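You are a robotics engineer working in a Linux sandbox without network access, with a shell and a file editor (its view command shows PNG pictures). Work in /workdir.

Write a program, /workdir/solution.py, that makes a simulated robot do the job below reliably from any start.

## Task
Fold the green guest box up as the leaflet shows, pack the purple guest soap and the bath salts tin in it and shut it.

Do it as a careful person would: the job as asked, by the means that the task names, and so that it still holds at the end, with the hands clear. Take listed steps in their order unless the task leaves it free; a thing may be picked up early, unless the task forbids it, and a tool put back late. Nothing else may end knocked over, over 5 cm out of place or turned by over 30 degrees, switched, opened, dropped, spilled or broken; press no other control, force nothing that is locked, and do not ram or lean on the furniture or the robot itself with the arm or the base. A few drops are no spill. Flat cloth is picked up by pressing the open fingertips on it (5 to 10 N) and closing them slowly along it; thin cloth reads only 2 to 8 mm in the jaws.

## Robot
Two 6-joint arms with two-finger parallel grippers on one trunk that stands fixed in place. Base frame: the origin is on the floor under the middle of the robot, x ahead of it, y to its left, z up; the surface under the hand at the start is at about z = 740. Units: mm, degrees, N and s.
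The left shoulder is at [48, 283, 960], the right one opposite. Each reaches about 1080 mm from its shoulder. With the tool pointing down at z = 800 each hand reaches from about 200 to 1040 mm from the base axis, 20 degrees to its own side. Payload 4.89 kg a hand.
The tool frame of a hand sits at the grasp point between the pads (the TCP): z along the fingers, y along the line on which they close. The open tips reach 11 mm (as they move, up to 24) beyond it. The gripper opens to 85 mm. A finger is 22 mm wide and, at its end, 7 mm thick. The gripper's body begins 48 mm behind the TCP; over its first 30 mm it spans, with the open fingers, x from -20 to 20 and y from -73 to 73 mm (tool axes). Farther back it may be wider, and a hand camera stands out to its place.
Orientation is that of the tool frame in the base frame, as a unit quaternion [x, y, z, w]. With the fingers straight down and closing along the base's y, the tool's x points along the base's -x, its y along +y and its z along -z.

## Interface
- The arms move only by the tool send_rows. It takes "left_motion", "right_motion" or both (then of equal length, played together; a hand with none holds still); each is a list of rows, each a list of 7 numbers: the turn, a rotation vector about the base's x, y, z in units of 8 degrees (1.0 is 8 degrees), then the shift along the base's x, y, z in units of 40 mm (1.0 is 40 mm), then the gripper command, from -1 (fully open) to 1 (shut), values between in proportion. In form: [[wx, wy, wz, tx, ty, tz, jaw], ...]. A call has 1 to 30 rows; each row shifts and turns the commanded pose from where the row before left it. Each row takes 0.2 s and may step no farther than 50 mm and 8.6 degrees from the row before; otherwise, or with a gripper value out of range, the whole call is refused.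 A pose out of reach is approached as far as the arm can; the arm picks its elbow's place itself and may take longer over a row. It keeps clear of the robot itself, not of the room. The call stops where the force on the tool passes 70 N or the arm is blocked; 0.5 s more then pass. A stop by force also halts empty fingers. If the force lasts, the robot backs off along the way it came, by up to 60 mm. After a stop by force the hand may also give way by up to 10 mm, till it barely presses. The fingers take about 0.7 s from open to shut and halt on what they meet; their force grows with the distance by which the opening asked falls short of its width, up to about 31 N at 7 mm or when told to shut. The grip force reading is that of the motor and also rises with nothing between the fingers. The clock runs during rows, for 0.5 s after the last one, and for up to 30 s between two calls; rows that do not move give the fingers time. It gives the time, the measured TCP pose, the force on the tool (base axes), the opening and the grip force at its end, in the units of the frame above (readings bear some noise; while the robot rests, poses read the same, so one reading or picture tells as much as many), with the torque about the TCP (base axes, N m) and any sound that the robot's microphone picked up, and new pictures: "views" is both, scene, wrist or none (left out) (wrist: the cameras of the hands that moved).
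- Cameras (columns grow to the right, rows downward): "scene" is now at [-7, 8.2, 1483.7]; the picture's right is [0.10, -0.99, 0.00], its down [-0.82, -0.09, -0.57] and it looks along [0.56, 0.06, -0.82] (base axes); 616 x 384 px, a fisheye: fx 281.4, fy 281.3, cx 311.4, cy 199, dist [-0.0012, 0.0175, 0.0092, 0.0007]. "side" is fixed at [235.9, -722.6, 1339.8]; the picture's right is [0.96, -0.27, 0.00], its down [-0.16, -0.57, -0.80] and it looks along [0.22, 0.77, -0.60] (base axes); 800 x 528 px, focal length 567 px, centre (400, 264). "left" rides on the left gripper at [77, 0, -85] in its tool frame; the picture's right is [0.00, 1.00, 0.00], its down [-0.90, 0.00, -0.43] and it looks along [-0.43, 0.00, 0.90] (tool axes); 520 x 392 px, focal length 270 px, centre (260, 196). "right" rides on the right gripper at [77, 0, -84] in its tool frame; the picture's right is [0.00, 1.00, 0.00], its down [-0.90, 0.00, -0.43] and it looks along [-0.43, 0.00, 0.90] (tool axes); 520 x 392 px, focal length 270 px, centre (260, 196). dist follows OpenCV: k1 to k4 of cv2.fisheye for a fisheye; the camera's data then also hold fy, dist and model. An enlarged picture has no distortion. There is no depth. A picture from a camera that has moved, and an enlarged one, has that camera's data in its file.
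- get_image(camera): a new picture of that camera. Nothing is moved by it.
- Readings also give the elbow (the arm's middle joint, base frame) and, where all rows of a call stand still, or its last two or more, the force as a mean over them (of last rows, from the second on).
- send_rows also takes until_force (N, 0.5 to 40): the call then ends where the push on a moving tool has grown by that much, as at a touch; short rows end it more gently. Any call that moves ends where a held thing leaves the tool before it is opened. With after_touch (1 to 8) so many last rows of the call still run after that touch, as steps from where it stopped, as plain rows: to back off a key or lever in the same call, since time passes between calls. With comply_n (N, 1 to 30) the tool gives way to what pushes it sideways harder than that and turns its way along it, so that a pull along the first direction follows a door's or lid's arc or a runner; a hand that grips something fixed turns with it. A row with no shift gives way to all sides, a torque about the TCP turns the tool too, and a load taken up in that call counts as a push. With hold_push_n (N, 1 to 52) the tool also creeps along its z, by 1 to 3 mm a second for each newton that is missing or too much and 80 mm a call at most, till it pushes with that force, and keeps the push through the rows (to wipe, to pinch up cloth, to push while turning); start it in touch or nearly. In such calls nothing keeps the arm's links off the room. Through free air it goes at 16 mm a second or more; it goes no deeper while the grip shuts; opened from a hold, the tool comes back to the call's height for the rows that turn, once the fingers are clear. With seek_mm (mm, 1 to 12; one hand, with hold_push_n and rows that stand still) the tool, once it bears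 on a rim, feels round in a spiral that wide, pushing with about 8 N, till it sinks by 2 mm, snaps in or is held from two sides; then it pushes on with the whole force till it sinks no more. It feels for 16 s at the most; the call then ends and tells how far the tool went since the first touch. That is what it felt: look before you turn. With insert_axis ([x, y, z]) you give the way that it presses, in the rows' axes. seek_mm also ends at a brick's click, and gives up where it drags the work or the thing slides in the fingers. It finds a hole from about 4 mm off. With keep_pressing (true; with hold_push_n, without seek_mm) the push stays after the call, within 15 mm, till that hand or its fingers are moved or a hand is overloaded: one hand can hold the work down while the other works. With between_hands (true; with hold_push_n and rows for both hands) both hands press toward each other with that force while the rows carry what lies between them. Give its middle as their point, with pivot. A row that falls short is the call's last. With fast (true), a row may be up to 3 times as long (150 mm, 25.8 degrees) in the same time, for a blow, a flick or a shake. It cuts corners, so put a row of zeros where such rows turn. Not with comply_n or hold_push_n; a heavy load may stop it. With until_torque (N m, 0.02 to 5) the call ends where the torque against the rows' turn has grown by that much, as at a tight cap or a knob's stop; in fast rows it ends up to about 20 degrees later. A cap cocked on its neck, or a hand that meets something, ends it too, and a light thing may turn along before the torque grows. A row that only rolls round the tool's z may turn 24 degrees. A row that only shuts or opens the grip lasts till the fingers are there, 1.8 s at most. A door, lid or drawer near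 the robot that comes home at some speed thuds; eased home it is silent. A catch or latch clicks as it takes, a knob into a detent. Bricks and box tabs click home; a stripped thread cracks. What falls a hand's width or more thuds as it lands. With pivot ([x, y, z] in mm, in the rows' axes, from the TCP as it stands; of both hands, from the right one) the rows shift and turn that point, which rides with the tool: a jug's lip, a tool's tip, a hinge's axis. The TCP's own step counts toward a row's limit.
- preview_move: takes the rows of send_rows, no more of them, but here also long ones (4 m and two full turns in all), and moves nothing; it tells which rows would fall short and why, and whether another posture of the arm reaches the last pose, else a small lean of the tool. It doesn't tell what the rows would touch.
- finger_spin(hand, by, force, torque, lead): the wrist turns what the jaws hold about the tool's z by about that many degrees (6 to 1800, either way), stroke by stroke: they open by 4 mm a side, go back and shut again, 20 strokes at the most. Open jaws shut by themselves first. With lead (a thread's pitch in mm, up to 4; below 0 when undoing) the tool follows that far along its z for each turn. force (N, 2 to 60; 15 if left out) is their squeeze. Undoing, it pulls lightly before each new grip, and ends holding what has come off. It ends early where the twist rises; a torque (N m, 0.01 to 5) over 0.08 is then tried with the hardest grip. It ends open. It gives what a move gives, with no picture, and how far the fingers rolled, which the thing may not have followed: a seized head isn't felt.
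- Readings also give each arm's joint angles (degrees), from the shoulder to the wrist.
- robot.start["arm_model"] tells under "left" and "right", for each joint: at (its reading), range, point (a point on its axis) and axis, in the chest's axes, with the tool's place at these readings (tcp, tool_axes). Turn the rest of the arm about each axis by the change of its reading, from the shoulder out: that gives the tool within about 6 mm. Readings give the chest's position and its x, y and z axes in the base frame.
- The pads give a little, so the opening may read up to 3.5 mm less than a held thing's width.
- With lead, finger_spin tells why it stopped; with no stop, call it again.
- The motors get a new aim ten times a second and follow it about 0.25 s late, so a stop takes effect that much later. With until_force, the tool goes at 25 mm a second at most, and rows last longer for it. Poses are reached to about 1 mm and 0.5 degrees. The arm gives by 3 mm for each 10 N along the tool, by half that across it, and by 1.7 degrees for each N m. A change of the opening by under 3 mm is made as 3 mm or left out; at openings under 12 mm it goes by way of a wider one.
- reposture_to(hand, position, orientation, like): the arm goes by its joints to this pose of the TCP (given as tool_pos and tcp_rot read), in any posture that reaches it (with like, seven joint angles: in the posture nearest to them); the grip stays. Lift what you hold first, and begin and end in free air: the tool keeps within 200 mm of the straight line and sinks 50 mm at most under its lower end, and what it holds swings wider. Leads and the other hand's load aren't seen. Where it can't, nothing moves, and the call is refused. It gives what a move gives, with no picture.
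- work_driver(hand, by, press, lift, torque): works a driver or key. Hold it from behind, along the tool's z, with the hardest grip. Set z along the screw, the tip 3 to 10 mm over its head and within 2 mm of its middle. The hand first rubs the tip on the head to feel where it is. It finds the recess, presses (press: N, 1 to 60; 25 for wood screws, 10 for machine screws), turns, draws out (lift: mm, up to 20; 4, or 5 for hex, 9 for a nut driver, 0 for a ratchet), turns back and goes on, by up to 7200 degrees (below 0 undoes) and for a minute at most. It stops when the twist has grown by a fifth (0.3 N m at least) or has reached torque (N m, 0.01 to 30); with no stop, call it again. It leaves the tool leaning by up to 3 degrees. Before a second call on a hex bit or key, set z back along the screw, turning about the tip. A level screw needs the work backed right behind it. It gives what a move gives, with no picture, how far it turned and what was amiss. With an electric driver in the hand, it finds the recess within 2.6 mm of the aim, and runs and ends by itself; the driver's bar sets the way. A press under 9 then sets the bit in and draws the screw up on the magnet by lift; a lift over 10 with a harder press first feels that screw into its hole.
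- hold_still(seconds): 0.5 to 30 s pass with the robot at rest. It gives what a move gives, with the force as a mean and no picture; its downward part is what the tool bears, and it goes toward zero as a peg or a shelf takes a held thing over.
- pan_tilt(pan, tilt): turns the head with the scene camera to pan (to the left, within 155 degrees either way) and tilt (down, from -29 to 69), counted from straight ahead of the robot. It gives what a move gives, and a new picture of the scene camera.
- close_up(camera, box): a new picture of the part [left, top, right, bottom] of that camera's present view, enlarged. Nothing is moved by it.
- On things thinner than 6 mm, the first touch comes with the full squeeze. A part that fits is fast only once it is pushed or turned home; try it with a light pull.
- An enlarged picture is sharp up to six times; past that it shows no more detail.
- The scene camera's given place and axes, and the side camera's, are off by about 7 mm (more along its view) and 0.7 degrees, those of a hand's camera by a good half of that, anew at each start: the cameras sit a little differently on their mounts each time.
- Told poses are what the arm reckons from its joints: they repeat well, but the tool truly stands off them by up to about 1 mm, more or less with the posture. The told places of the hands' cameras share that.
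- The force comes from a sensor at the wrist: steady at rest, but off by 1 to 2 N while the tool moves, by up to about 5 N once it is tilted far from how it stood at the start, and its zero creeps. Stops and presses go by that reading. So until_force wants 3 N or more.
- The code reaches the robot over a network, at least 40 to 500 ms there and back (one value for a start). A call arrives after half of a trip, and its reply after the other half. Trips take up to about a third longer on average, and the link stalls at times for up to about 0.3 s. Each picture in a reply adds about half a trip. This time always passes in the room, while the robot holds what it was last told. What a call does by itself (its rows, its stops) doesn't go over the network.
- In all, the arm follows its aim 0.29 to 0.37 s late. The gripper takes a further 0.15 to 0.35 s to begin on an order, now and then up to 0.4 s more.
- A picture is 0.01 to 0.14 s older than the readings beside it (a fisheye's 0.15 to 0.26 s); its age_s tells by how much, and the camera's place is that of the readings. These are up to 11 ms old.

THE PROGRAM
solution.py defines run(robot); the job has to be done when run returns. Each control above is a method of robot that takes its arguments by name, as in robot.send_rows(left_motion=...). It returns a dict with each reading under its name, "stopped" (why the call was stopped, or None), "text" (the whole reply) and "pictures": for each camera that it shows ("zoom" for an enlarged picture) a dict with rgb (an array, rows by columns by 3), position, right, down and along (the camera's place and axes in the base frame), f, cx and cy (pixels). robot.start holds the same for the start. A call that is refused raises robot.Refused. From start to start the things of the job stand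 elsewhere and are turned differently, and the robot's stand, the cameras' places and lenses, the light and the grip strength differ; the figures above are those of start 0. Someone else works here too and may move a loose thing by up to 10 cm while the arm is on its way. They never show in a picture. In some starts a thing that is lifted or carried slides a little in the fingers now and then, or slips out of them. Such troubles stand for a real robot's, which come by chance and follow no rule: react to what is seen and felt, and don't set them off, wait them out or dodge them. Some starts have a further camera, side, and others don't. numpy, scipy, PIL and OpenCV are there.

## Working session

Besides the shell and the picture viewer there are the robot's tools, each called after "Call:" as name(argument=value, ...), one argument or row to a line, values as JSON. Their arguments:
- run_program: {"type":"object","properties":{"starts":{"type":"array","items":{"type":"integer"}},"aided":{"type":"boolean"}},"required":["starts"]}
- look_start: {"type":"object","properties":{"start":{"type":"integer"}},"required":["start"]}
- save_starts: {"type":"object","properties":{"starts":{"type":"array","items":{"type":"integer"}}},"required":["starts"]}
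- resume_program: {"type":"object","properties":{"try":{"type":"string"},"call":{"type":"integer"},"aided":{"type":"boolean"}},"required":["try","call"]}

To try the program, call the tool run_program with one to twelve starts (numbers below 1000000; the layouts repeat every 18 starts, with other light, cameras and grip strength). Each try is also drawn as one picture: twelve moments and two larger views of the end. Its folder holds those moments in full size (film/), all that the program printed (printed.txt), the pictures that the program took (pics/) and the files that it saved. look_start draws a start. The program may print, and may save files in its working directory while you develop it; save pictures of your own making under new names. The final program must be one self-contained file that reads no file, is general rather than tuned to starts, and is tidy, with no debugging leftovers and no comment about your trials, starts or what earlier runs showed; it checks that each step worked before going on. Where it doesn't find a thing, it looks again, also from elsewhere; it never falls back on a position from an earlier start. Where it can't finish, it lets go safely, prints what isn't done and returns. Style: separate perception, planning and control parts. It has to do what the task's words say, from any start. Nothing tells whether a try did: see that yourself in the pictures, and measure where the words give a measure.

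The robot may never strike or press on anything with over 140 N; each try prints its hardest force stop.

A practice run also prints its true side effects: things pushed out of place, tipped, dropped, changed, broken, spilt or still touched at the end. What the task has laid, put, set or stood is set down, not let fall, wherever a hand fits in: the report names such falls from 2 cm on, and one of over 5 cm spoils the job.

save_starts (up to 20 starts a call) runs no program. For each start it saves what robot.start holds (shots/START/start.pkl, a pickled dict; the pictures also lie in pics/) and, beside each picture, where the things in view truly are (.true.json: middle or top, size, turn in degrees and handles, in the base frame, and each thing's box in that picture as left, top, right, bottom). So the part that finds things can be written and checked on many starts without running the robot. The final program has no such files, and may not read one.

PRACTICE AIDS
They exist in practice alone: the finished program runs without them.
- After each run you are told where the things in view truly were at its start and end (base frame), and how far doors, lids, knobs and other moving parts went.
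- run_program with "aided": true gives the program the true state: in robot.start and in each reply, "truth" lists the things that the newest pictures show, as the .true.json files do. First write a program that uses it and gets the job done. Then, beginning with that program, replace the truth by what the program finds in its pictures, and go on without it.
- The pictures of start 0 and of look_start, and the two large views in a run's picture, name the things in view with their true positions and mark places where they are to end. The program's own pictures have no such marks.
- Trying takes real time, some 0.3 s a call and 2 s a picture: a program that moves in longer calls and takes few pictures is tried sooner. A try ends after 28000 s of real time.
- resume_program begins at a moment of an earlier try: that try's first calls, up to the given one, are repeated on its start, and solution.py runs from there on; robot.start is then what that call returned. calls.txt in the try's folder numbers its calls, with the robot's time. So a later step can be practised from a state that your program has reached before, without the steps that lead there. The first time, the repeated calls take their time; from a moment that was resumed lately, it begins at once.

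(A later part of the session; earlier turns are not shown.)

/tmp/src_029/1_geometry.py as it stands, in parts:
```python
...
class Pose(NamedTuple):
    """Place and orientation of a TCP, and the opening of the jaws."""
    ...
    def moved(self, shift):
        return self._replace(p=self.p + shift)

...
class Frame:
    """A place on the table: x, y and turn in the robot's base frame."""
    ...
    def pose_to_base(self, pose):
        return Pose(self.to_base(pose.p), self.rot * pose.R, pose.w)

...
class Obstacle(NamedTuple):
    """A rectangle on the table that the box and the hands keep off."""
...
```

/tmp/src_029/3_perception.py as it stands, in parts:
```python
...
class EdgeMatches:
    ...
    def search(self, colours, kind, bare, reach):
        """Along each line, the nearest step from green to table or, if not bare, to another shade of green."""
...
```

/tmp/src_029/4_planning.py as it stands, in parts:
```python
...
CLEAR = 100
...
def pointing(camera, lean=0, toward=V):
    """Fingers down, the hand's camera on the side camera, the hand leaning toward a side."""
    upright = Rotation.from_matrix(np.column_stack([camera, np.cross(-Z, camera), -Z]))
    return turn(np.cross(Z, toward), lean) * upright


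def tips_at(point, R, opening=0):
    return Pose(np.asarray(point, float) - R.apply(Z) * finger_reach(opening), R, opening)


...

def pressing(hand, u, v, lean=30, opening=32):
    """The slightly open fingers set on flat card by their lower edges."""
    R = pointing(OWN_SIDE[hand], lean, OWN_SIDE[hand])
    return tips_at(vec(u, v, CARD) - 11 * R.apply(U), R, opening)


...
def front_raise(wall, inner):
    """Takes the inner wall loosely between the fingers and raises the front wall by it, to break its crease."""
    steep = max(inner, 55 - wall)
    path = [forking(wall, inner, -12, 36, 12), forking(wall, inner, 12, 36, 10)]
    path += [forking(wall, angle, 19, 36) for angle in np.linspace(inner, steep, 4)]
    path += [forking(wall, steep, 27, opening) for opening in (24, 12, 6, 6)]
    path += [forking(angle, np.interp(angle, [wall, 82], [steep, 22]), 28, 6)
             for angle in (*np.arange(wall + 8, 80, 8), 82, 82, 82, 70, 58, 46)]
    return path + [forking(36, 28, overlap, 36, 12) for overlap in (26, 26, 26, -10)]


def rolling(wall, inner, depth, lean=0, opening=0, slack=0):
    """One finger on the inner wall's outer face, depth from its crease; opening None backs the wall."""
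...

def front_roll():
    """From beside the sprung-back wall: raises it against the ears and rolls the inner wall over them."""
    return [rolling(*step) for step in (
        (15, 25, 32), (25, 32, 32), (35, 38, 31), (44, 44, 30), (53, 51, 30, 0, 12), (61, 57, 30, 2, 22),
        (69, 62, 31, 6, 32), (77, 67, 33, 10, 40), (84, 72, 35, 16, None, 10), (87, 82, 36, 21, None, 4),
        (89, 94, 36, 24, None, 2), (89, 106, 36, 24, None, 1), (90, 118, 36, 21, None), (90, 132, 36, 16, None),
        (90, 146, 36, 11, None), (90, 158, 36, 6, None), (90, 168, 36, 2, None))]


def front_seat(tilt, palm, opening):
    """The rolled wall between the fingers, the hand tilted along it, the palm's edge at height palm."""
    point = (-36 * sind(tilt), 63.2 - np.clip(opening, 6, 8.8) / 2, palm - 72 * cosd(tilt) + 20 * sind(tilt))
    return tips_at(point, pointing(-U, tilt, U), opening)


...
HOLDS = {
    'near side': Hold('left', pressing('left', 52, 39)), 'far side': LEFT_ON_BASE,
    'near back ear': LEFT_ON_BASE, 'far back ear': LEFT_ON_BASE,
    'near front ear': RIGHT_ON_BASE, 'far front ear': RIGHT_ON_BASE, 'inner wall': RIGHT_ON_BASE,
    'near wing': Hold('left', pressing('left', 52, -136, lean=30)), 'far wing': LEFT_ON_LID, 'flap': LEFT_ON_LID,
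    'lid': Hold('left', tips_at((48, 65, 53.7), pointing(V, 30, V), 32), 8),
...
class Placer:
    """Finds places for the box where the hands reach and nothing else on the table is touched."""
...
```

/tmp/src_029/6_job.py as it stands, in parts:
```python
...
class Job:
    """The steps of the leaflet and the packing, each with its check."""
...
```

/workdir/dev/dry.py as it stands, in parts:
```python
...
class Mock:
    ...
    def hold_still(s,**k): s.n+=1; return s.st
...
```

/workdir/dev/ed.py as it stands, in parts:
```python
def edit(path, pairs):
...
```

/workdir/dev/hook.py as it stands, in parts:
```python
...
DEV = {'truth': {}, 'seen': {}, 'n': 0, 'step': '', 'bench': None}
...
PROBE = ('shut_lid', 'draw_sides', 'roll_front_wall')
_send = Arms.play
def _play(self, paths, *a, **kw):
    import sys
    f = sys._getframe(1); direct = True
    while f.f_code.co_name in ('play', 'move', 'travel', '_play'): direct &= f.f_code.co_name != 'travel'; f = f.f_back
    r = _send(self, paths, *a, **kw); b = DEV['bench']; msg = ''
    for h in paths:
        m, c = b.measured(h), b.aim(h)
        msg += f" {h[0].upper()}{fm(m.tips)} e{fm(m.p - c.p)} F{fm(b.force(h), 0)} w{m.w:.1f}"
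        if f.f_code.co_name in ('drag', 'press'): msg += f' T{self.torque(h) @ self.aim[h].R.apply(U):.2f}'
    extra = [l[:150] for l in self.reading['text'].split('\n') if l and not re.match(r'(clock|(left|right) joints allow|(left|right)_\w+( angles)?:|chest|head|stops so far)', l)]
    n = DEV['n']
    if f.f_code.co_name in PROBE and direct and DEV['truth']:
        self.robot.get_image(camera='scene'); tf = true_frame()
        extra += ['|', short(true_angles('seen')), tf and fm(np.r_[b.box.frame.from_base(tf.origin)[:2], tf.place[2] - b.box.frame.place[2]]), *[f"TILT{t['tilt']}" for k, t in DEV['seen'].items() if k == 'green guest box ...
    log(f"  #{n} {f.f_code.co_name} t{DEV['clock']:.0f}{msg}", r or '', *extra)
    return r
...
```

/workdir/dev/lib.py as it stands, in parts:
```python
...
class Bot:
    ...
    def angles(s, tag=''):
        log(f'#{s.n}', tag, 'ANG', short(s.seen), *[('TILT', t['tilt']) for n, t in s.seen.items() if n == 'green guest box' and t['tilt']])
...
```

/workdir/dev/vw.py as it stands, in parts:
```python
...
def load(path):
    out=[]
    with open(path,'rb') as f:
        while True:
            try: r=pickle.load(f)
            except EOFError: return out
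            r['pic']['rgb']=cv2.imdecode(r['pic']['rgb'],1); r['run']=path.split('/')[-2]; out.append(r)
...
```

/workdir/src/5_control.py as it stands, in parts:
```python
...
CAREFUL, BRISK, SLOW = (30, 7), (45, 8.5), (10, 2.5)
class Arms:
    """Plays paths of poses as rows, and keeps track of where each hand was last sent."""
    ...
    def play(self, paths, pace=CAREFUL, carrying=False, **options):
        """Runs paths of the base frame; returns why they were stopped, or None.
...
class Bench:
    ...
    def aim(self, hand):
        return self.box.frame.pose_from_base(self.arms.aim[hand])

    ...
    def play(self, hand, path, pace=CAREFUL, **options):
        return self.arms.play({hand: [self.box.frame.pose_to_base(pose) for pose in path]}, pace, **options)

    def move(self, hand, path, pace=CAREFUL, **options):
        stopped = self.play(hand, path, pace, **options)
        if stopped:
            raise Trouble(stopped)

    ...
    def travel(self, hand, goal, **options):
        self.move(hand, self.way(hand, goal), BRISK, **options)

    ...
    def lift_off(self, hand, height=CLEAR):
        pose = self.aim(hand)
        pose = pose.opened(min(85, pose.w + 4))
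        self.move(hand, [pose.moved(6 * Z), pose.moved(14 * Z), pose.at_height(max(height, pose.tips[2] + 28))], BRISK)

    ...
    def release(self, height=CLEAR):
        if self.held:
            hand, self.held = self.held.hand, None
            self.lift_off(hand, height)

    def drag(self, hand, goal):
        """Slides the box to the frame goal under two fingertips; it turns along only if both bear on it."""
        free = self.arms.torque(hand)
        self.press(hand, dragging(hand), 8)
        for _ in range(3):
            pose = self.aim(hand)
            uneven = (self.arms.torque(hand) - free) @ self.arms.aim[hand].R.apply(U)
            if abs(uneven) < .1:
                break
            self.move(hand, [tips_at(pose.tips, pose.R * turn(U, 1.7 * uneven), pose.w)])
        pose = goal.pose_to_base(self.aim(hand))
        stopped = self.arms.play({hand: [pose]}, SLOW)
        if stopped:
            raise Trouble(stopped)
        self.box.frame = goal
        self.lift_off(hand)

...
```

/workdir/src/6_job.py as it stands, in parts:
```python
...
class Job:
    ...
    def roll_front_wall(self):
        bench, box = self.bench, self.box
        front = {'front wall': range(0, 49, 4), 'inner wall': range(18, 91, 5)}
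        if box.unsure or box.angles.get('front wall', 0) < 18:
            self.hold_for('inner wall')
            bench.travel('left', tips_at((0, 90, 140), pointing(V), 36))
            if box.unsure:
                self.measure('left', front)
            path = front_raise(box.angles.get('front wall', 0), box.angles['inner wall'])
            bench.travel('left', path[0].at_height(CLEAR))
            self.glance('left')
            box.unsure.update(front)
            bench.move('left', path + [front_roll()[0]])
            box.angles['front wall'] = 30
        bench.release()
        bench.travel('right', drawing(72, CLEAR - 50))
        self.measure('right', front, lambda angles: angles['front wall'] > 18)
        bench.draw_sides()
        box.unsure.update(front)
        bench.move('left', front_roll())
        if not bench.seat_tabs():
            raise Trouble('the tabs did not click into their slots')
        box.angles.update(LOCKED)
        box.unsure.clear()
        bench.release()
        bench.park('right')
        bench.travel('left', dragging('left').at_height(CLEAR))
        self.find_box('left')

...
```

View /workdir/dev/a.png

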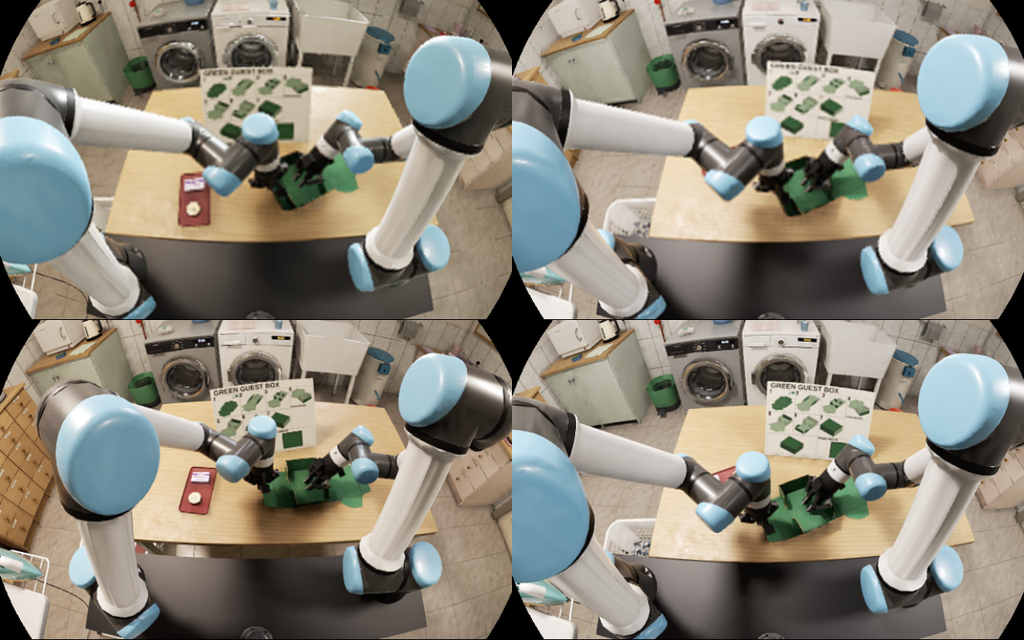

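```bash
cd /workdir; for s in 0 9 16 8 1 5; do echo "-- $s"; grep -A9 "DRAG" runs/030_start$s/log.txt | grep -E "DRAG|drag t|LOC|press t" | awk '/DRAG/{k=0} /press t/{k++; if(k==1) next} {print}' | sed -E 's/ [A-Z]+=.*//; s/ [LR]\([^)]*\)//' | cut -c1-90 | paste -sd' ' | sed 's/ #[0-9]* DRAG/\nDRAG/g; s/#[0-9]* //g; s/  */ /g' | cut -c1-330; done
```

```text
-- 0
DRAG left (18.1 -120.6 13.3) press t35 e(0.4 -0.2 7.4) F(-2 5 19) w78.0 T0.21 drag t36 e(0.4 -0.2 7.4) F(-2 5 19) w78.0 T0.20 drag t37 e(0.4 -0.2 7.4) F(-1 5 18) w78.0 T0.02 drag t40 e(0.2 0.5 3.0) F(0 4 7) w79.2 T0.05 LOC err(-1.3 -0.9 0.1) truemoved(2.5 10.5 -3.7) 0.2s LOC err(-1.3 -1.1 0.2) truemoved(1.3 0.9 -0.1) 0.2s
-- 9
DRAG left (-13.5 -119.7 18.6) press t67 e(0.1 0.4 6.7) F(-2 4 16) w78.4 T0.17 drag t68 e(0.4 0.4 6.6) F(-3 4 17) w78.8 T0.16 drag t70 e(0.9 0.4 6.9) F(-1 4 17) w77.6 T-0.08 drag t73 e(1.2 0.5 2.7) F(1 3 5) w78.4 T0.01 LOC err(-0.3 1.9 0.0) truemoved(3.6 6.7 -2.2) LOC err(-0.7 1.7 0.0) truemoved(0.3 -1.9 0)
-- 16
DRAG left (24.2 99.8 9.7) press t36 e(-0.2 0.0 7.5) F(-1 5 17) w77.2 T-0.01 drag t40 e(-0.7 -4.5 7.2) F(-4 -7 16) w77.7 T0.43 LOC err(0.6 -1.0 0.1) truemoved(-10.0 -10.4 -6.6) 0.2s LOC err(0.1 -1.4 0.2) truemoved(-0.6 1.0 -0.1) 0.2s press t45 e(0.3 -1.0 -0.1) F(0 -1 0) w31.9 T0.03 press t47 e(0.6 -0.5 9.8) F(-2 3 27) w32.3 T0.04
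DRAG left (2.5 15.2 6.4) press t103 e(0.5 -0.1 7.3) F(-1 5 18) w77.7 T0.07 drag t104 e(-0.7 -2.7 7.5) F(-5 -5 15) w77.7 T0.32 LOC err(0.4 -0.9 0.2) truemoved(-3.2 -3.9 -4.5) LOC err(-0.1 -1.1 0.2) truemoved(-0.4 1.0 -0.2) press t110 e(-0.2 0.2 -0.2) F(0 -2 0) w32.3 T0.02 press t112 e(0.2 0.0 9.9) F(-0 5 26) w31.2 T0.08 
-- 8
DRAG left (-19.5 100.9 35.7) press t87 e(-0.2 0.3 7.4) F(-2 4 16) w78.0 T0.22 drag t88 e(0.1 0.2 7.5) F(-2 4 16) w78.0 T0.23 drag t89 e(0.5 0.3 7.4) F(-0 4 15) w78.0 T0.06 drag t93 e(1.4 -2.2 4.0) F(1 -3 7) w79.5 T0.06 LOC err(1.2 0.0 -0.1) truemoved(-3.9 -16.8 -14.6) LOC err(1.1 0.2 0) truemoved(-1.2 -0.1 0.0)
DRAG left (-5.3 16.4 14.6) press t102 e(0.3 0.2 7.3) F(-1 5 17) w78.8 T0.17 drag t103 e(0.2 0.2 7.3) F(-1 5 17) w78.8 T0.18 drag t104 e(0.7 0.2 6.8) F(-1 5 17) w78.8 T0.05 drag t106 e(0.0 -3.2 6.4) F(-0 -6 13) w78.8 T0.09 LOC err(0.6 -0.2 0) truemoved(-1.9 -9.7 -12.8) LOC err(0.7 0.1 0) truemoved(-0.6 0.2 0.0)
DRAG left (-3.4 9.2 12.8) press t115 e(0.5 0.3 7.3) F(-1 5 17) w78.5 T0.21 drag t116 e(0.5 0.3 7.3) F(-1 5 17) w78.5 T0.24 drag t117 e(1.3 0 7.3) F(0 5 17) w78.5 T0.13 drag t118 e(1.4 -0.1 7.2) F(1 7 17) w78.8 T-0.03 drag t120 e(1.3 -3.1 6.9) F(1 -5 14) w78.5 T0.10 LOC err(0.9 0.3 -0.1) truemoved(-2.1 -8.2 -12.6)
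DRAG left (-2.9 7.9 12.6) press t129 e(0.8 -0.5 7.1) F(-1 6 18) w78.5 T0.21 drag t130 e(0.7 -0.6 7.1) F(-1 5 18) w78.5 T0.20 drag t131 e(0.7 -0.6 7.0) F(0 5 17) w78.5 T-0.02 drag t133 e(0.7 -2.7 6.8) F(-0 -3 15) w78.5 T0.22 LOC err(0.7 0.4 -0.1) truemoved(-1.7 -7.0 -12.4) LOC err(0.6 0.4 0.1) truemoved(-0.7 -0.5 0.0)
-- 1
DRAG left (-26.0 0.3 -3.5) press t70 e(1.1 0.1 7.4) F(-3 5 17) w77.5 T0.08 drag t72 e(3.8 -0.9 6.8) F(5 1 15) w78.0 T-0.44 LOC err(-1.4 2.1 0.1) truemoved(7.9 -2.7 1.7) LOC err(-1.4 2.1 0.1) truemoved(1.4 -2.1 -0.1) press t78 e(-0.8 -0.4 -0.5) F(-2 1 0) w31.7 T-0.24 press t80 e(0.3 -0.1 9.7) F(-3 4 25) w32.4 T0.08 
DRAG left (23.5 20.7 1.3) press t113 e(0.4 -0.3 6.9) F(-2 5 17) w78.0 T-0.11 drag t114 e(-0.6 -2.7 7.0) F(-5 -5 15) w78.0 T0.45 LOC err(-1.6 2.0 0.2) truemoved(-2.6 -5.2 -1.2) LOC err(-1.4 2.0 0.2) truemoved(1.5 -2.0 -0.2) press t121 e(0.2 -0.2 0.2) F(-1 2 0) w31.9 T-0.20 press t122 e(0.5 -0.3 9.4) F(-5 4 25) w32.9 T0.03 
DRAG right (10.1 -16.1 -9.9) press t193 e(-0.2 -0.5 6.8) F(-2 -2 18) w78.5 T-0.33 drag t194 e(0.1 -0.5 6.7) F(-1 -3 18) w78.7 T-0.05 drag t196 e(-1.0 1.6 6.6) F(-4 5 17) w78.5 T-0.61 LOC err(-1.1 2.3 -0.2) truemoved(-2.5 3.6 5.8) LOC err(-1.2 2.5 -0.1) truemoved(1.1 -2.2 0.1)
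DRAG right (3.1 -6.5 -5.7) press t205 e(0.5 -0.2 6.8) F(-1 -3 17) w78.5 T-0.25 drag t206 e(0.4 -0.2 6.8) F(-0 -3 17) w78.5 T-0.17 drag t208 e(0.4 -0.2 6.8) F(-1 -3 17) w78.5 T0.10 drag t210 e(-0.2 2.5 6.4) F(-4 4 16) w78.5 T-0.36 LOC err(-1.2 2.3 -0.1) truemoved(-1.0 1.6 5.1) LOC err(-1.2 2.5 -0.1) truemoved(1.2 -2.3 0.1)
DRAG right (1.8 -4.3 -5.0) press t220 e(0.2 -0.3 7.1) F(-2 -3 17) w78.0 T-0.24 drag t221 e(0.2 -0.3 7.0) F(-3 -3 16) w78.0 T-0.11 drag t222 e(0.6 -0.1 6.8) F(-3 -3 16) w78.0 T0.06 drag t224 e(-0.2 1.5 6.8) F(-5 4 18) w78.5 T-0.33 LOC err(-1.2 2.2 -0.1) truemoved(0.1 0.7 4.8) LOC err(-1.3 1.9 -0.1) truemoved(1.2 -2.2 0.0)
DRAG right (1.0 -2.7 -4.7) press t234 e(0.4 0 6.7) F(-2 -3 19) w78.5 T-0.33 drag t235 e(0.6 0 6.5) F(-3 -3 19) w78.7 T-0.25 drag t236 e(0.6 0 6.4) F(-2 -3 19) w78.7 T-0.03 drag t237 e(1.1 1.5 6.3) F(-2 1 18) w78.7 T-0.26 LOC err(-1.3 2.4 -0.1) truemoved(0.2 0.6 4.8) LOC err(-1.2 0.6 -0.1) truemoved(1.2 -2.3 0.1)
-- 5
DRAG left (17.0 20.6 11.1) press t100 e(-0.4 -0.1 7.7) F(-1 5 16) w78.4 T0.26 drag t102 e(0.3 -0.2 7.7) F(-1 5 16) w78.4 T0.14 drag t104 e(-1.2 -3.0 7.1) F(-5 -3 14) w78.8 T0.51 LOC err(0.6 -0.9 0) truemoved(-6.5 -5.8 -7.1) LOC err(0.7 -1.1 0) truemoved(-0.6 0.9 0.0)
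DRAG left (3.5 8.4 7.1) press t114 e(0.9 -0.1 7.6) F(-0 5 17) w78.8 T0.24 drag t115 e(1.0 -0.1 7.5) F(-0 5 17) w78.8 T0.21 drag t116 e(1.2 -0.1 7.5) F(1 4 16) w78.8 T0.04 drag t119 e(-0.3 -2.9 6.7) F(-4 -2 14) w79.2 T0.26 LOC err(1.0 -0.9 -0.2) truemoved(-4.3 -3.0 -6.1) LOC err(1.0 -1.4 -0.1) truemoved(-1.1 0.9 0.1)
```

```bash
cd /workdir; grep -h "LOC" runs/030_start*/log.txt | python3 -c "
import sys,re,numpy as np
E=[];n=0
for l in sys.stdin:
    m=re.search(r'err\(([^)]*)\)',l)
    if m: E.append([float(x) for x in m.group(1).split()])
    elif 'FAIL' in l: n+=1
E=np.array(E);print(len(E),n,E.mean(0).round(2),E.std(0).round(2),np.abs(E).max(0))"; for s in 0 1 3 5 8 9 16; do grep -h "CAL\|FAIL" runs/030_start$s/log.txt | sed -E 's/mount.*frame//' | cut -c1-70 | paste -sd' '; grep -h RANGE runs/030_start$s/log.txt | head -7 | sed -E 's/#[0-9]+ RANGE //; s/ [0-9.]+s$//' | paste -sd';'; done
```

```text
194 17 [-0.31 -0.1   0.02] [0.91 1.43 0.13] [1.9 2.5 0.4]
#9 CAL right  (439.0 -80.6 -1.5) err(-0.3 -1.4 -0.2) #16 CAL left  (439.4 -78.7 -1.3) err(0.2 0.5 0.1) #75 LOC FAIL truemoved(1.2 0.8 -0.2) FBE=85 FFE=82 FS=70 NBE=83 NFE=83 #82 LOC FAIL truemoved(1.4 -0.2 -0.1) FBE=85 FFE=82 FS=70 IW=25 NBE=83 #85 LOC FAIL truemoved(1.5 -0.2 0) FBE=85 FFE=82 FS=70 IW=25 NBE=83 NF
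near side 74 true 73.9;far side 73 true 73.1;near back ear 82 true 83.2;far back ear 84 true 85.5;near front ear 84 true 83.4;far front ear 83 true 82.2;inner wall 26 true 25.3
#9 CAL right  (390.2 -127.7 2.9) err(-1.5 1.8 -0.1) #16 CAL left  (391.8 -128.5 3.1) err(0.1 1.1 0.1) #29 LOC FAIL truemoved(3.6 -1.6 0.5) NS=73 0.6s #65 LOC FAIL truemoved(1.5 -2.2 -0.2) FS=73 NS=72 0.7s #128 LOC FAIL truemoved(1.6 -0.4 0.1) FBE=85 FFE=83 FS=70 NBE=84 NFE=8 #134 LOC FAIL truemoved(1.9 -1.2 0.1) FBE=85 FFE=83 FS=70 IW=26 NBE=84
near side 73 true 73.2;far side 73 true 73.3;near back ear 84 true 84.7;far back ear 84 true 84.9;near front ear 83 true 82.5;far front ear 83 true 83.1;inner wall 27 true 25.9
#9 CAL right  (393.2 -116.8 26.8) err(-0.5 -1.3 -0.1) #16 CAL left  (394.0 -114.5 26.9) err(0.3 1.0 0.0) #43 LOC FAIL truemoved(1.1 0.9 0.1) FS=73 NS=74 0.7s
near side 75 true 73.6;far side 73 true 73.1;near back ear 83 true 83.5;far back ear 86 true 87.0;near front ear 83 true 83.2;far front ear 83 true 82.7;inner wall 27 true 25.7
#9 CAL right  (401.1 -187.4 6.6) err(1.1 -1.0 0) #16 CAL left  (399.8 -185.0 6.6) err(-0.3 1.4 0) #66 LOC FAIL truemoved(-0.6 1.3 -0.1) FS=73 NS=73 0.7s #88 LOC FAIL truemoved(-0.5 1.2 0.1) FBE=83 FFE=83 FS=70 NBE=84 NFE=83 #95 LOC FAIL truemoved(-0.6 0.8 0) FBE=83 FFE=83 FS=70 IW=26 NBE=84 NF
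near side 73 true 73.5;far side 73 true 73.3;near back ear 83 true 83.8;far back ear 83 true 83.3;near front ear 84 true 83.1;far front ear 84 true 83.2;inner wall 27 true 25.7
#9 CAL right  (388.7 -209.6 -8.8) err(0.9 0.4 0.2) #16 CAL left  (387.8 -208.3 -9.0) err(0.0 1.7 0) #108 LOC FAIL truemoved(-0.5 0.0 0.1) FBE=83 FFE=83 FS=70 NBE=84 NFE=8 #115 LOC FAIL truemoved(-0.3 0 0.0) FBE=83 FFE=83 FS=70 IW=26 NBE=84 N #118 LOC FAIL truemoved(-0.3 0 0.0) FBE=83 FFE=83 FS=70 IW=26 NBE=84 N
near side 73 true 73.2;far side 74 true 73.3;near back ear 83 true 83.8;far back ear 82 true 82.9;near front ear 83 true 82.9;far front ear 83 true 82.9;inner wall 27 true 25.8
#9 CAL right  (399.6 -23.0 8.1) err(-1.4 1.5 0.0) #16 CAL left  (401.3 -23.1 8.1) err(0.4 1.3 -0.1) #55 LOC FAIL truemoved(0.8 -1.6 0.0) FS=73 NS=72 0.7s #59 LOC FAIL truemoved(0.8 -2.0 -0.1) FS=73 NBE=85 NS=70 0.6s
near side 73 true 73.1;far side 73 true 72.9;near back ear 83 true 84.7;far back ear 87 true 87.8;near front ear 84 true 83.6;far front ear 84 true 83.5;inner wall 28 true 25.9
#9 CAL right  (344.5 -212.7 17.1) err(1.0 -0.7 -0.1) #16 CAL left  (342.9 -210.9 17.3) err(-0.6 1.1 0.2) #64 LOC FAIL truemoved(0.2 0.8 -0.2) FS=73 NS=73 0.6s
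near side 73 true 73.6;far side 73 true 73.0;near back ear 83 true 83.4;far back ear 83 true 84.0;near front ear 84 true 83.0;far front ear 84 true 84.1;inner wall 27 true 25.6
```

```bash
cd /workdir; cat > /tmp/e.py <<'EOF'
exec(open('dev/ed.py').read())
edit('4_planning.py',[
("""def pressing(hand""",'''def sliding(start, goal):
    """Frames on the way to goal. The box turns with the fingers only while it slides, so it is rubbed to and fro."""
    _, way, angle = goal.place - start.place
    strokes = 2 * int(np.ceil(max(0, 9 * abs(angle) - abs(way) - 15) / 80))
    shares = 1 + abs(way) + 40 * np.arange(strokes + 1)
    return [Frame(*goal.place[:2] - (0, stroke % 2 * 40), start.place[2] + 1.15 * angle * share / shares[-1])
            for stroke, share in enumerate(shares)]


def pressing(hand'''),
("""for overlap in (26, 26, 26, -10)]""","""for overlap in (26, 26, 26, -24)]"""),
(("def front_roll():","def front_seat"),'''def front_roll(wall, inner):
    """From beside the sprung-back wall: raises it against the ears and rolls the inner wall over them."""
    steps = ((25, 32, 32), (35, 38, 31), (44, 44, 30), (53, 51, 30, 0, 12), (61, 57, 30, 2, 22), (69, 62, 31, 6, 32),
             (77, 67, 33, 10, 40), (84, 72, 35, 16, None, 10), (87, 82, 36, 21, None, 4), (89, 94, 36, 24, None, 2),
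             (89, 106, 36, 24, None, 1), (90, 118, 36, 21, None), (90, 132, 36, 16, None), (90, 146, 36, 11, None),
             (90, 158, 36, 6, None), (90, 168, 36, 2, None))
    return ([rolling(wall - 8, min(inner, 25), 32).moved(8 * V)]
            + [rolling(*step) for step in steps if step[0] > wall - 8])


'''),
])
edit('5_control.py',[("""        pose = goal.pose_to_base(self.aim(hand))
        stopped = self.arms.play({hand: [pose]}, SLOW)
""","""        pose = self.aim(hand)
        stopped = self.arms.play({hand: [frame.pose_to_base(pose) for frame in sliding(self.box.frame, goal)]}, SLOW)
""")])
edit('6_job.py',[("""            bench.move('left', path + [front_roll()[0]])
            box.angles['front wall'] = 30
        bench.release()
""","""            bench.move('left', path)
            box.angles['front wall'] = 35
        bench.travel('left', tips_at((0, 200, CLEAR + 10), pointing(-U)))
        bench.release()
"""),("""        bench.move('left', front_roll())
""","""        path = front_roll(box.angles['front wall'], box.angles['inner wall'])
        bench.travel('left', path[0])
        bench.move('left', path)
""")])
s=open('/workdir/dev/hook.py').read()
s=s.replace("""    r = _send(self, paths, *a, **kw); b = DEV['bench']; msg = ''
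""","""    n = len(list(paths.values())[0]); k = CHUNK.get(f.f_code.co_name)
    if k and direct and n > k + 2:
        for i in range(0, n, k):
            r = _play(self, {h: p[i:i + k] for h, p in paths.items()}, *a, **kw)
            if r: break
        return r
    r = _send(self, paths, *a, **kw); b = DEV['bench']; msg = ''
""").replace("_send = Arms.play","CHUNK = {'roll_front_wall': 4, 'shut_lid': 4}\n_send = Arms.play")
open('/workdir/dev/hook.py','w').write(s)
EOF
python3 /tmp/e.py
cat > dev/resume.py <<'EOF'
"""resume.py RUN CALL [extra hooks] : builds solution.py to go on from the step that began after that call"""
import sys,pickle,base64,subprocess
run,n=sys.argv[1],int(sys.argv[2]); f=open(f'/workdir/runs/{run}/states.pkl','rb'); S=[]
while True:
    try: S.append(pickle.load(f))
    except EOFError: break
st=[s for s in S if s['n']==n][-1]; print(st['step'],{k:round(float(v)) for k,v in st['angles'].items()},st['unsure'],st['held'])
open('/tmp/resume_hook.py','w').write(f'''
import base64
ST = pickle.loads(base64.b64decode({base64.b64encode(pickle.dumps(st))!r}))
_init, _steps, _arms = Job.__init__, Job.steps, Arms.__init__
def arms_init(self, robot):
    if 'left_tool_pos' not in robot.start: robot.start = robot.hold_still(seconds=.5)
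    _arms(self, robot)
Arms.__init__ = arms_init
def init(self, robot):
    DEV['bench'] = None; DEV['n'] = ST['n']; _init(self, robot); b = self.bench; DEV['bench'] = b
    self.box.frame = Frame(*ST['place']); self.box.angles.update(ST['angles']); self.box.unsure.update(ST['unsure'])
    b.arms.offset = ST['offset']; b.mounts = ST['mounts']; b.arms.clicks = ST['clicks']
    b.arms.aim = {{h: Pose(p, Rotation.from_quat(q), w) for h, (p, q, w) in ST['aim'].items()}}
    b.held = HOLDS[ST['held'][0]] if ST['held'] else None
    obstacles = [Obstacle(Frame(*o[0]), *o[1:]) for o in ST['obstacles']]
    self.placer = Placer(obstacles, self.box.frame); self.placer.home, self.placer.near_limit = ST['placer']
    self.tray = ([o for o in obstacles if o.height == 30] or [None])[0]
def steps(self):
    all_ = _steps(self); names = [getattr(a, 'func', a).__name__ + ' ' + ' '.join(getattr(x, 'name', x) for x in getattr(a, 'args', [])) for _, a in all_]
    return all_[names.index(ST['step']):][:globals().get('NSTEPS', 99)]
Job.__init__, Job.steps = init, steps
''')
subprocess.run(['/workdir/dev/build.sh','dev/hook.py','/tmp/resume_hook.py',*sys.argv[3:]])
EOF
python3 dev/dry2.py 1 8; dev/build.sh dev/hook.py
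python3 - <<'EOF'
import sys; sys.path.insert(0,'/workdir')
exec(''.join(open(f'/workdir/src/{f}').read() for f in ('1_geometry.py','2_box.py','4_planning.py')))
np.set_printoptions(precision=1,suppress=True)
for p in front_raise(0,27)[-6:]+front_roll(35,26)[:5]: print(p.tips,p.w)
for f in sliding(Frame(400,-100,0),Frame(410,-90,12)): print(f.place)
EOF
```

```text
1 [ 392. -130.    3.] t=401 joint 8 near wing/right j2; arms 12 shut_lid/link/link2; leaflet 20 far wing/right f1; table 34 shut_lid/right link; near side:[ 6.  0. -6.] far side:[-30.   0.   0.] near back ear:[30. 20.  3.] inner wall:[ 12. -20.  -6.] near wing:[ 18. 100.  -6.] lid:[0. 0. 9.]
8 [ 388. -210.   -9.] t=346 joint 6 near wing/right j2; arms 12 shut_lid/link/link2; leaflet 7 far wing/right f-1; table 34 shut_lid/right link; near back ear:[-12. 100.  36.]
[ 0.  90.8 74.7] 6
[  0.  103.3  67.4] 6
[  0.  115.4  61.3] 36
[  0.  115.4  61.3] 36
[  0.  115.4  61.3] 36
[  0.  137.3 106.3] 36
[  0.  166.9  47.9] 0
[  0.  137.7  63.3] 0
[  0.  118.2  72. ] 0
[  0.  108.   71.4] 12
[ 0.  98.9 72.5] 22
[410.  -90.    0.9]
[ 410.  -130.     4.1]
[410.  -90.    7.3]
[ 410.  -130.    10.6]
[410.  -90.   13.8]
```

Call:
run_program(
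  starts=[1,3,7,8,12],
  aided=true,
)

```text
start 1: the program ran to its end; ended at 475 s after 246 calls; force stops 0; side effects: none; picture: runs/031_start1/film.png
truly, at the start (base frame, mm): green guest box middle [392.0, -130.0, 741.0], turned -177.0 degrees; purple guest soap middle [333.0, 145.0, 754.0], turned 6.0 degrees; green guest box inside top [392.0, -131.0, 742.0], turned -177.0 degrees; bath salts tin middle [328.0, 241.0, 754.0], turned -5.0 degrees; guest box leaflet middle [656.0, -219.0, 873.0], turned -89.0 degrees; green guest box left back ear middle [504.0, -212.0, 741.0], turned to 0.0 degrees (shut 90.0, open 0.0); green guest box left side middle [500.0, -124.0, 741.0], turned to -0.0 degrees (shut 90.0, open 0.0); green guest box left lid wing middle [499.0, -302.0, 741.0], turned to 0.0 degrees (shut 90.0, open 0.0); green guest box back wall middle [396.0, -219.0, 741.0], turned to -0.0 degrees (shut 90.0, open 0.0); green guest box left front ear middle [495.0, -35.0, 741.0], turned to -0.0 degrees (shut 90.0, open 0.0); green guest box lid middle [401.0, -304.0, 741.0], turned to -0.0 degrees (shut 90.0, open 0.0); green guest box front wall middle [387.0, -40.0, 741.0], turned to -0.0 degrees (shut 90.0, open 0.0); green guest box wall top middle [385.0, -11.0, 741.0], turned to -0.0 degrees (shut 90.0, open 0.0); green guest box lid flap middle [405.0, -385.0, 741.0], turned to -0.0 degrees (shut 90.0, open 0.0); green guest box right back ear middle [289.0, -224.0, 741.0], turned to 0.0 degrees (shut 90.0, open 0.0); green guest box right side middle [284.0, -135.0, 741.0], turned to -0.0 degrees (shut 90.0, open 0.0)
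truly, at the end (base frame, mm): green guest box middle [429.0, -51.0, 741.0], turned 175.0 degrees; purple guest soap middle [333.0, 145.0, 754.0], turned 6.0 degrees; green guest box inside top [429.0, -52.0, 742.0], turned 175.0 degrees; bath salts tin middle [328.0, 241.0, 754.0], turned -5.0 degrees; red soap tray middle [331.0, 193.0, 745.0], turned 3.0 degrees; green guest box lid flap middle [408.0, -298.0, 758.0], turned to 49.4 degrees (shut 90.0, open 0.0); green guest box wall top middle [435.0, 9.0, 795.0], turned to 87.3 degrees (shut 90.0, open 0.0); green guest box left lid wing middle [489.0, -235.0, 761.0], turned to 95.4 degrees (shut 90.0, open 0.0); green guest box front wall middle [435.0, 11.0, 768.0], turned to 89.5 degrees (shut 90.0, open 0.0); green guest box right front ear middle [384.0, 13.0, 767.0], turned to 89.6 degrees (shut 90.0, open 0.0); green guest box inner wall middle [434.0, 6.0, 769.0], turned to 91.9 degrees (shut 90.0, open 0.0); green guest box right lid wing middle [339.0, -222.0, 761.0], turned to 95.4 degrees (shut 90.0, open 0.0); green guest box lid middle [414.0, -225.0, 741.0], turned to -0.0 degrees (shut 90.0, open 0.0); green guest box left front ear middle [485.0, 4.0, 767.0], turned to 89.6 degrees (shut 90.0, open 0.0); guest box leaflet middle [656.0, -219.0, 873.0], turned -89.0 degrees
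truly, parts that move: green guest box left back ear turns from 90 (shut) to 0 (open) degrees: 0 at the start, -0.3 to 160.8 on the way, 85.6 at the end; green guest box left side turns from 90 (shut) to 0 (open) degrees: -0 at the start, -0 to 94.3 on the way, 91.4 at the end; green guest box left lid wing turns from 90 (shut) to 0 (open) degrees: 0 at the start, 0 to 95.6 on the way, 95.4 at the end; green guest box back wall turns from 90 (shut) to 0 (open) degrees: -0 at the start, -0 to 0.7 on the way, 0 at the end; green guest box left front ear turns from 90 (shut) to 0 (open) degrees: -0 at the start, -0.3 to 158.7 on the way, 89.6 at the end; green guest box lid turns from 90 (shut) to 0 (open) degrees: -0 at the start, -0.1 to 0.1 on the way, -0 at the end; green guest box front wall turns from 90 (shut) to 0 (open) degrees: -0 at the start, -0 to 90.5 on the way, 89.5 at the end; green guest box wall top turns from 90 (shut) to 0 (open) degrees: -0 at the start, -0 to 88.3 on the way, 87.3 at the end
Gave up packing the soap: the soap was not found. Not done: packing the soap, packing the tin, shutting the lid.

start 3: the program ran to its end; ended at 373 s after 186 calls; force stops 0; side effects: none; picture: runs/031_start3/film.png
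truly, at the start (base frame, mm): green guest box middle [394.0, -115.0, 741.0], turned -153.0 degrees; purple guest soap middle [441.0, 224.0, 754.0], turned 47.0 degrees; green guest box inside top [394.0, -117.0, 742.0], turned -153.0 degrees; bath salts tin middle [374.0, 293.0, 754.0], turned 36.0 degrees; guest box leaflet middle [745.0, -129.0, 873.0], turned -95.0 degrees; red soap tray middle [407.0, 258.0, 745.0], turned 44.0 degrees; green guest box left lid wing middle [561.0, -230.0, 741.0], turned to 0.0 degrees (shut 90.0, open 0.0); green guest box left back ear middle [530.0, -146.0, 741.0], turned to 0.0 degrees (shut 90.0, open 0.0); green guest box left front ear middle [450.0, 13.0, 741.0], turned to -0.0 degrees (shut 90.0, open 0.0); green guest box lid middle [473.0, -271.0, 741.0], turned to -0.0 degrees (shut 90.0, open 0.0); green guest box lid flap middle [509.0, -344.0, 741.0], turned to -0.0 degrees (shut 90.0, open 0.0); green guest box left side middle [490.0, -67.0, 741.0], turned to -0.0 degrees (shut 90.0, open 0.0); green guest box back wall middle [434.0, -195.0, 741.0], turned to -0.0 degrees (shut 90.0, open 0.0); green guest box inner wall middle [327.0, 16.0, 741.0], turned to -0.0 degrees (shut 90.0, open 0.0); green guest box right lid wing middle [387.0, -318.0, 741.0], turned to 0.0 degrees (shut 90.0, open 0.0); green guest box wall top middle [340.0, -10.0, 741.0], turned to -0.0 degrees (shut 90.0, open 0.0)
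truly, at the end (base frame, mm): green guest box middle [391.0, -117.0, 741.0], turned -151.0 degrees; purple guest soap middle [441.0, 224.0, 754.0], turned 47.0 degrees; green guest box inside top [392.0, -118.0, 742.0], turned -151.0 degrees; bath salts tin middle [374.0, 293.0, 754.0], turned 36.0 degrees; red soap tray middle [407.0, 258.0, 745.0], turned 44.0 degrees; green guest box lid flap middle [511.0, -334.0, 758.0], turned to 49.0 degrees (shut 90.0, open 0.0); green guest box right lid wing middle [411.0, -309.0, 761.0], turned to 95.4 degrees (shut 90.0, open 0.0); green guest box lid middle [476.0, -270.0, 741.0], turned to 0.0 degrees (shut 90.0, open 0.0); green guest box left lid wing middle [544.0, -236.0, 761.0], turned to 95.4 degrees (shut 90.0, open 0.0); green guest box right back ear middle [377.0, -199.0, 767.0], turned to 79.9 degrees (shut 90.0, open 0.0); green guest box back wall middle [434.0, -195.0, 741.0], turned to -0.0 degrees (shut 90.0, open 0.0)
truly, parts that move: green guest box left lid wing turns from 90 (shut) to 0 (open) degrees: 0 at the start, 0 to 95.5 on the way, 95.4 at the end; green guest box left back ear turns from 90 (shut) to 0 (open) degrees: 0 at the start, -0.2 to 82.6 on the way, 77.5 at the end; green guest box left front ear turns from 90 (shut) to 0 (open) degrees: -0 at the start, -0.2 to 90.1 on the way, 89.6 at the end; green guest box lid turns from 90 (shut) to 0 (open) degrees: -0 at the start, -0 to 0.1 on the way, 0 at the end; green guest box lid flap turns from 90 (shut) to 0 (open) degrees: -0 at the start, -0 to 49 on the way, 49 at the end; green guest box left side turns from 90 (shut) to 0 (open) degrees: -0 at the start, -0 to 91.5 on the way, 91.4 at the end; green guest box back wall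 turns from 90 (shut) to 0 (open) degrees: -0 at the start, -0 to 0.6 on the way, -0 at the end; green guest box inner wall turns from 90 (shut) to 0 (open) degrees: -0 at the start, -0 to 136 on the way, 91.8 at the end
Gave up packing the soap: the soap was not found. Not done: packing the soap, packing the tin, shutting the lid.

start 7: the program ran to its end; ended at 358 s after 195 calls; force stops 0; side effects: none; picture: runs/031_start7/film.png
truly, at the start (base frame, mm): green guest box middle [440.0, -99.0, 741.0], turned -179.0 degrees; purple guest soap middle [511.0, 188.0, 754.0], turned 90.0 degrees; green guest box inside top [440.0, -100.0, 742.0], turned -179.0 degrees; bath salts tin middle [415.0, 193.0, 754.0], turned 79.0 degrees; guest box leaflet middle [785.0, -119.0, 873.0], turned -82.0 degrees; green guest box left back ear middle [550.0, -185.0, 741.0], turned to 0.0 degrees (shut 90.0, open 0.0); green guest box left lid wing middle [541.0, -274.0, 741.0], turned to 0.0 degrees (shut 90.0, open 0.0); green guest box left side middle [548.0, -96.0, 741.0], turned to -0.0 degrees (shut 90.0, open 0.0); red soap tray middle [463.0, 190.0, 745.0], turned 87.0 degrees; green guest box lid middle [444.0, -273.0, 741.0], turned to -0.0 degrees (shut 90.0, open 0.0); green guest box back wall middle [442.0, -188.0, 741.0], turned to -0.0 degrees (shut 90.0, open 0.0); green guest box left front ear middle [546.0, -7.0, 741.0], turned to -0.0 degrees (shut 90.0, open 0.0); green guest box lid flap middle [445.0, -355.0, 741.0], turned to -0.0 degrees (shut 90.0, open 0.0); green guest box inner wall middle [437.0, 49.0, 741.0], turned to -0.0 degrees (shut 90.0, open 0.0); green guest box front wall middle [438.0, -9.0, 741.0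], turned to -0.0 degrees (shut 90.0, open 0.0); green guest box wall top middle [437.0, 20.0, 741.0], turned to -0.0 degrees (shut 90.0, open 0.0)
truly, at the end (base frame, mm): green guest box middle [453.0, -99.0, 741.0], turned -171.0 degrees; purple guest soap middle [511.0, 188.0, 754.0], turned 90.0 degrees; green guest box inside top [454.0, -100.0, 742.0], turned -171.0 degrees; bath salts tin middle [415.0, 193.0, 754.0], turned 79.0 degrees; red soap tray middle [463.0, 190.0, 745.0], turned 87.0 degrees; green guest box lid flap middle [492.0, -344.0, 759.0], turned to 50.4 degrees (shut 90.0, open 0.0); green guest box right lid wing middle [406.0, -286.0, 761.0], turned to 95.5 degrees (shut 90.0, open 0.0); green guest box lid middle [481.0, -271.0, 741.0], turned to 0.0 degrees (shut 90.0, open 0.0); green guest box left lid wing middle [556.0, -263.0, 761.0], turned to 95.5 degrees (shut 90.0, open 0.0); green guest box wall top middle [444.0, -40.0, 795.0], turned to 87.3 degrees (shut 90.0, open 0.0); green guest box right back ear middle [412.0, -171.0, 767.0], turned to 80.7 degrees (shut 90.0, open 0.0); green guest box back wall middle [467.0, -187.0, 741.0], turned to -0.0 degrees (shut 90.0, open 0.0)
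truly, parts that move: green guest box left back ear turns from 90 (shut) to 0 (open) degrees: 0 at the start, -0.2 to 83.8 on the way, 77.6 at the end; green guest box left lid wing turns from 90 (shut) to 0 (open) degrees: 0 at the start, 0 to 95.5 on the way, 95.5 at the end; green guest box left side turns from 90 (shut) to 0 (open) degrees: -0 at the start, -0 to 91.5 on the way, 91.4 at the end; green guest box lid turns from 90 (shut) to 0 (open) degrees: -0 at the start, -0 to 0.1 on the way, 0 at the end; green guest box back wall turns from 90 (shut) to 0 (open) degrees: -0 at the start, -0 to 0.6 on the way, -0 at the end; green guest box left front ear turns from 90 (shut) to 0 (open) degrees: -0 at the start, -0.2 to 90.1 on the way, 89.6 at the end; green guest box lid flap turns from 90 (shut) to 0 (open) degrees: -0 at the start, -0 to 50.4 on the way, 50.4 at the end; green guest box inner wall turns from 90 (shut) to 0 (open) degrees: -0 at the start, -0 to 133 on the way, 92 at the end
Gave up packing the soap: the soap was not found. Not done: packing the soap, packing the tin, shutting the lid.

start 8: the program ran to its end; ended at 386 s after 212 calls; force stops 0; side effects: none; picture: runs/031_start8/film.png
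truly, at the start (base frame, mm): green guest box middle [388.0, -210.0, 741.0], turned 171.0 degrees; purple guest soap middle [501.0, 129.0, 754.0], turned -49.0 degrees; green guest box inside top [388.0, -211.0, 742.0], turned 171.0 degrees; bath salts tin middle [577.0, 188.0, 754.0], turned -60.0 degrees; red soap tray middle [539.0, 159.0, 745.0], turned -52.0 degrees; guest box leaflet middle [709.0, -241.0, 873.0], turned -94.0 degrees; green guest box left back ear middle [480.0, -314.0, 741.0], turned to 0.0 degrees (shut 90.0, open 0.0); green guest box left side middle [495.0, -227.0, 741.0], turned to -0.0 degrees (shut 90.0, open 0.0); green guest box left lid wing middle [457.0, -401.0, 741.0], turned to 0.0 degrees (shut 90.0, open 0.0); green guest box left front ear middle [508.0, -139.0, 741.0], turned to -0.0 degrees (shut 90.0, open 0.0); green guest box inner wall middle [411.0, -64.0, 741.0], turned to -0.0 degrees (shut 90.0, open 0.0); green guest box back wall middle [374.0, -298.0, 741.0], turned to -0.0 degrees (shut 90.0, open 0.0); green guest box lid middle [361.0, -383.0, 741.0], turned to -0.0 degrees (shut 90.0, open 0.0); green guest box wall top middle [406.0, -93.0, 741.0], turned to -0.0 degrees (shut 90.0, open 0.0); green guest box front wall middle [402.0, -122.0, 741.0], turned to -0.0 degrees (shut 90.0, open 0.0); green guest box lid flap middle [348.0, -463.0, 741.0], turned to -0.0 degrees (shut 90.0, open 0.0)
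truly, at the end (base frame, mm): green guest box middle [366.0, -58.0, 741.0], turned -155.0 degrees; purple guest soap middle [501.0, 129.0, 754.0], turned -49.0 degrees; green guest box inside top [366.0, -59.0, 742.0], turned -155.0 degrees; bath salts tin middle [577.0, 188.0, 754.0], turned -60.0 degrees; red soap tray middle [539.0, 159.0, 745.0], turned -52.0 degrees; green guest box lid flap middle [470.0, -283.0, 758.0], turned to 49.5 degrees (shut 90.0, open 0.0); green guest box right lid wing middle [372.0, -251.0, 761.0], turned to 95.4 degrees (shut 90.0, open 0.0); green guest box left front ear middle [387.0, 18.0, 767.0], turned to 89.6 degrees (shut 90.0, open 0.0); green guest box wall top middle [341.0, -4.0, 795.0], turned to 87.7 degrees (shut 90.0, open 0.0); green guest box lid middle [439.0, -217.0, 741.0], turned to 0.0 degrees (shut 90.0, open 0.0); green guest box front wall middle [340.0, -2.0, 768.0], turned to 89.5 degrees (shut 90.0, open 0.0); green guest box inner wall middle [342.0, -6.0, 769.0], turned to 91.5 degrees (shut 90.0, open 0.0); green guest box left lid wing middle [509.0, -188.0, 761.0], turned to 95.4 degrees (shut 90.0, open 0.0); green guest box left side middle [439.0, -25.0, 768.0], turned to 91.4 degrees (shut 90.0, open 0.0); guest box leaflet middle [709.0, -241.0, 873.0], turned -94.0 degrees
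truly, parts that move: green guest box left back ear turns from 90 (shut) to 0 (open) degrees: 0 at the start, -0.4 to 83.2 on the way, 76.2 at the end; green guest box left side turns from 90 (shut) to 0 (open) degrees: -0 at the start, -0 to 91.5 on the way, 91.4 at the end; green guest box left lid wing turns from 90 (shut) to 0 (open) degrees: 0 at the start, 0 to 95.5 on the way, 95.4 at the end; green guest box left front ear turns from 90 (shut) to 0 (open) degrees: -0 at the start, -0.4 to 90.1 on the way, 89.6 at the end; green guest box inner wall turns from 90 (shut) to 0 (open) degrees: -0 at the start, -0 to 134.7 on the way, 91.5 at the end; green guest box back wall turns from 90 (shut) to 0 (open) degrees: -0 at the start, -0 to 0.5 on the way, -0 at the end; green guest box lid turns from 90 (shut) to 0 (open) degrees: -0 at the start, -0 to 0.1 on the way, 0 at the end; green guest box wall top turns from 90 (shut) to 0 (open) degrees: -0 at the start, -0 to 89 on the way, 87.7 at the end
Gave up packing the soap: the soap was not found. Not done: packing the soap, packing the tin, shutting the lid.

start 12: the program ran to its end; ended at 428 s after 222 calls; force stops 0; side effects: none; picture: runs/031_start12/film.png
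truly, at the start (base frame, mm): green guest box middle [346.0, -151.0, 741.0], turned 175.0 degrees; purple guest soap middle [497.0, 175.0, 754.0], turned 109.0 degrees; green guest box inside top [346.0, -152.0, 742.0], turned 175.0 degrees; bath salts tin middle [405.0, 148.0, 754.0], turned 98.0 degrees; guest box leaflet middle [669.0, -199.0, 873.0], turned -94.0 degrees; red soap tray middle [451.0, 162.0, 745.0], turned 106.0 degrees; green guest box left back ear middle [446.0, -247.0, 741.0], turned to 0.0 degrees (shut 90.0, open 0.0); green guest box left lid wing middle [429.0, -336.0, 741.0], turned to 0.0 degrees (shut 90.0, open 0.0); green guest box left side middle [453.0, -159.0, 741.0], turned to -0.0 degrees (shut 90.0, open 0.0); green guest box left front ear middle [460.0, -70.0, 741.0], turned to -0.0 degrees (shut 90.0, open 0.0)
truly, at the end (base frame, mm): green guest box middle [433.0, -51.0, 741.0], turned 175.0 degrees; purple guest soap middle [497.0, 175.0, 754.0], turned 109.0 degrees; green guest box inside top [432.0, -53.0, 742.0], turned 175.0 degrees; bath salts tin middle [405.0, 148.0, 754.0], turned 98.0 degrees; red soap tray middle [451.0, 162.0, 745.0], turned 106.0 degrees; green guest box lid flap middle [411.0, -298.0, 759.0], turned to 50.1 degrees (shut 90.0, open 0.0); green guest box wall top middle [438.0, 8.0, 795.0], turned to 87.7 degrees (shut 90.0, open 0.0); green guest box left lid wing middle [492.0, -235.0, 761.0], turned to 95.5 degrees (shut 90.0, open 0.0); green guest box front wall middle [438.0, 11.0, 768.0], turned to 89.5 degrees (shut 90.0, open 0.0); green guest box right front ear middle [387.0, 13.0, 767.0], turned to 89.6 degrees (shut 90.0, open 0.0); green guest box right lid wing middle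 [341.0, -222.0, 761.0], turned to 95.3 degrees (shut 90.0, open 0.0); green guest box inner wall middle [438.0, 6.0, 769.0], turned to 91.6 degrees (shut 90.0, open 0.0); green guest box lid middle [417.0, -225.0, 741.0], turned to -0.0 degrees (shut 90.0, open 0.0); green guest box left front ear middle [489.0, 4.0, 767.0], turned to 89.6 degrees (shut 90.0, open 0.0)
truly, parts that move: green guest box left back ear turns from 90 (shut) to 0 (open) degrees: 0 at the start, -0.2 to 84.9 on the way, 80.7 at the end; green guest box left lid wing turns from 90 (shut) to 0 (open) degrees: 0 at the start, 0 to 95.6 on the way, 95.5 at the end; green guest box left side turns from 90 (shut) to 0 (open) degrees: -0 at the start, -0 to 91.5 on the way, 91.4 at the end; green guest box left front ear turns from 90 (shut) to 0 (open) degrees: -0 at the start, -0.2 to 90.2 on the way, 89.6 at the end; green guest box inner wall turns from 90 (shut) to 0 (open) degrees: -0 at the start, -0 to 132.3 on the way, 91.6 at the end; green guest box lid flap turns from 90 (shut) to 0 (open) degrees: -0 at the start, -0 to 50.4 on the way, 50.1 at the end; green guest box lid turns from 90 (shut) to 0 (open) degrees: -0 at the start, -0 to 0.1 on the way, -0 at the end; green guest box right lid wing turns from 90 (shut) to 0 (open) degrees: 0 at the start, 0 to 95.4 on the way, 95.3 at the end
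Gave up packing the soap: the soap was not found. Not done: packing the soap, packing the tin, shutting the lid.
```

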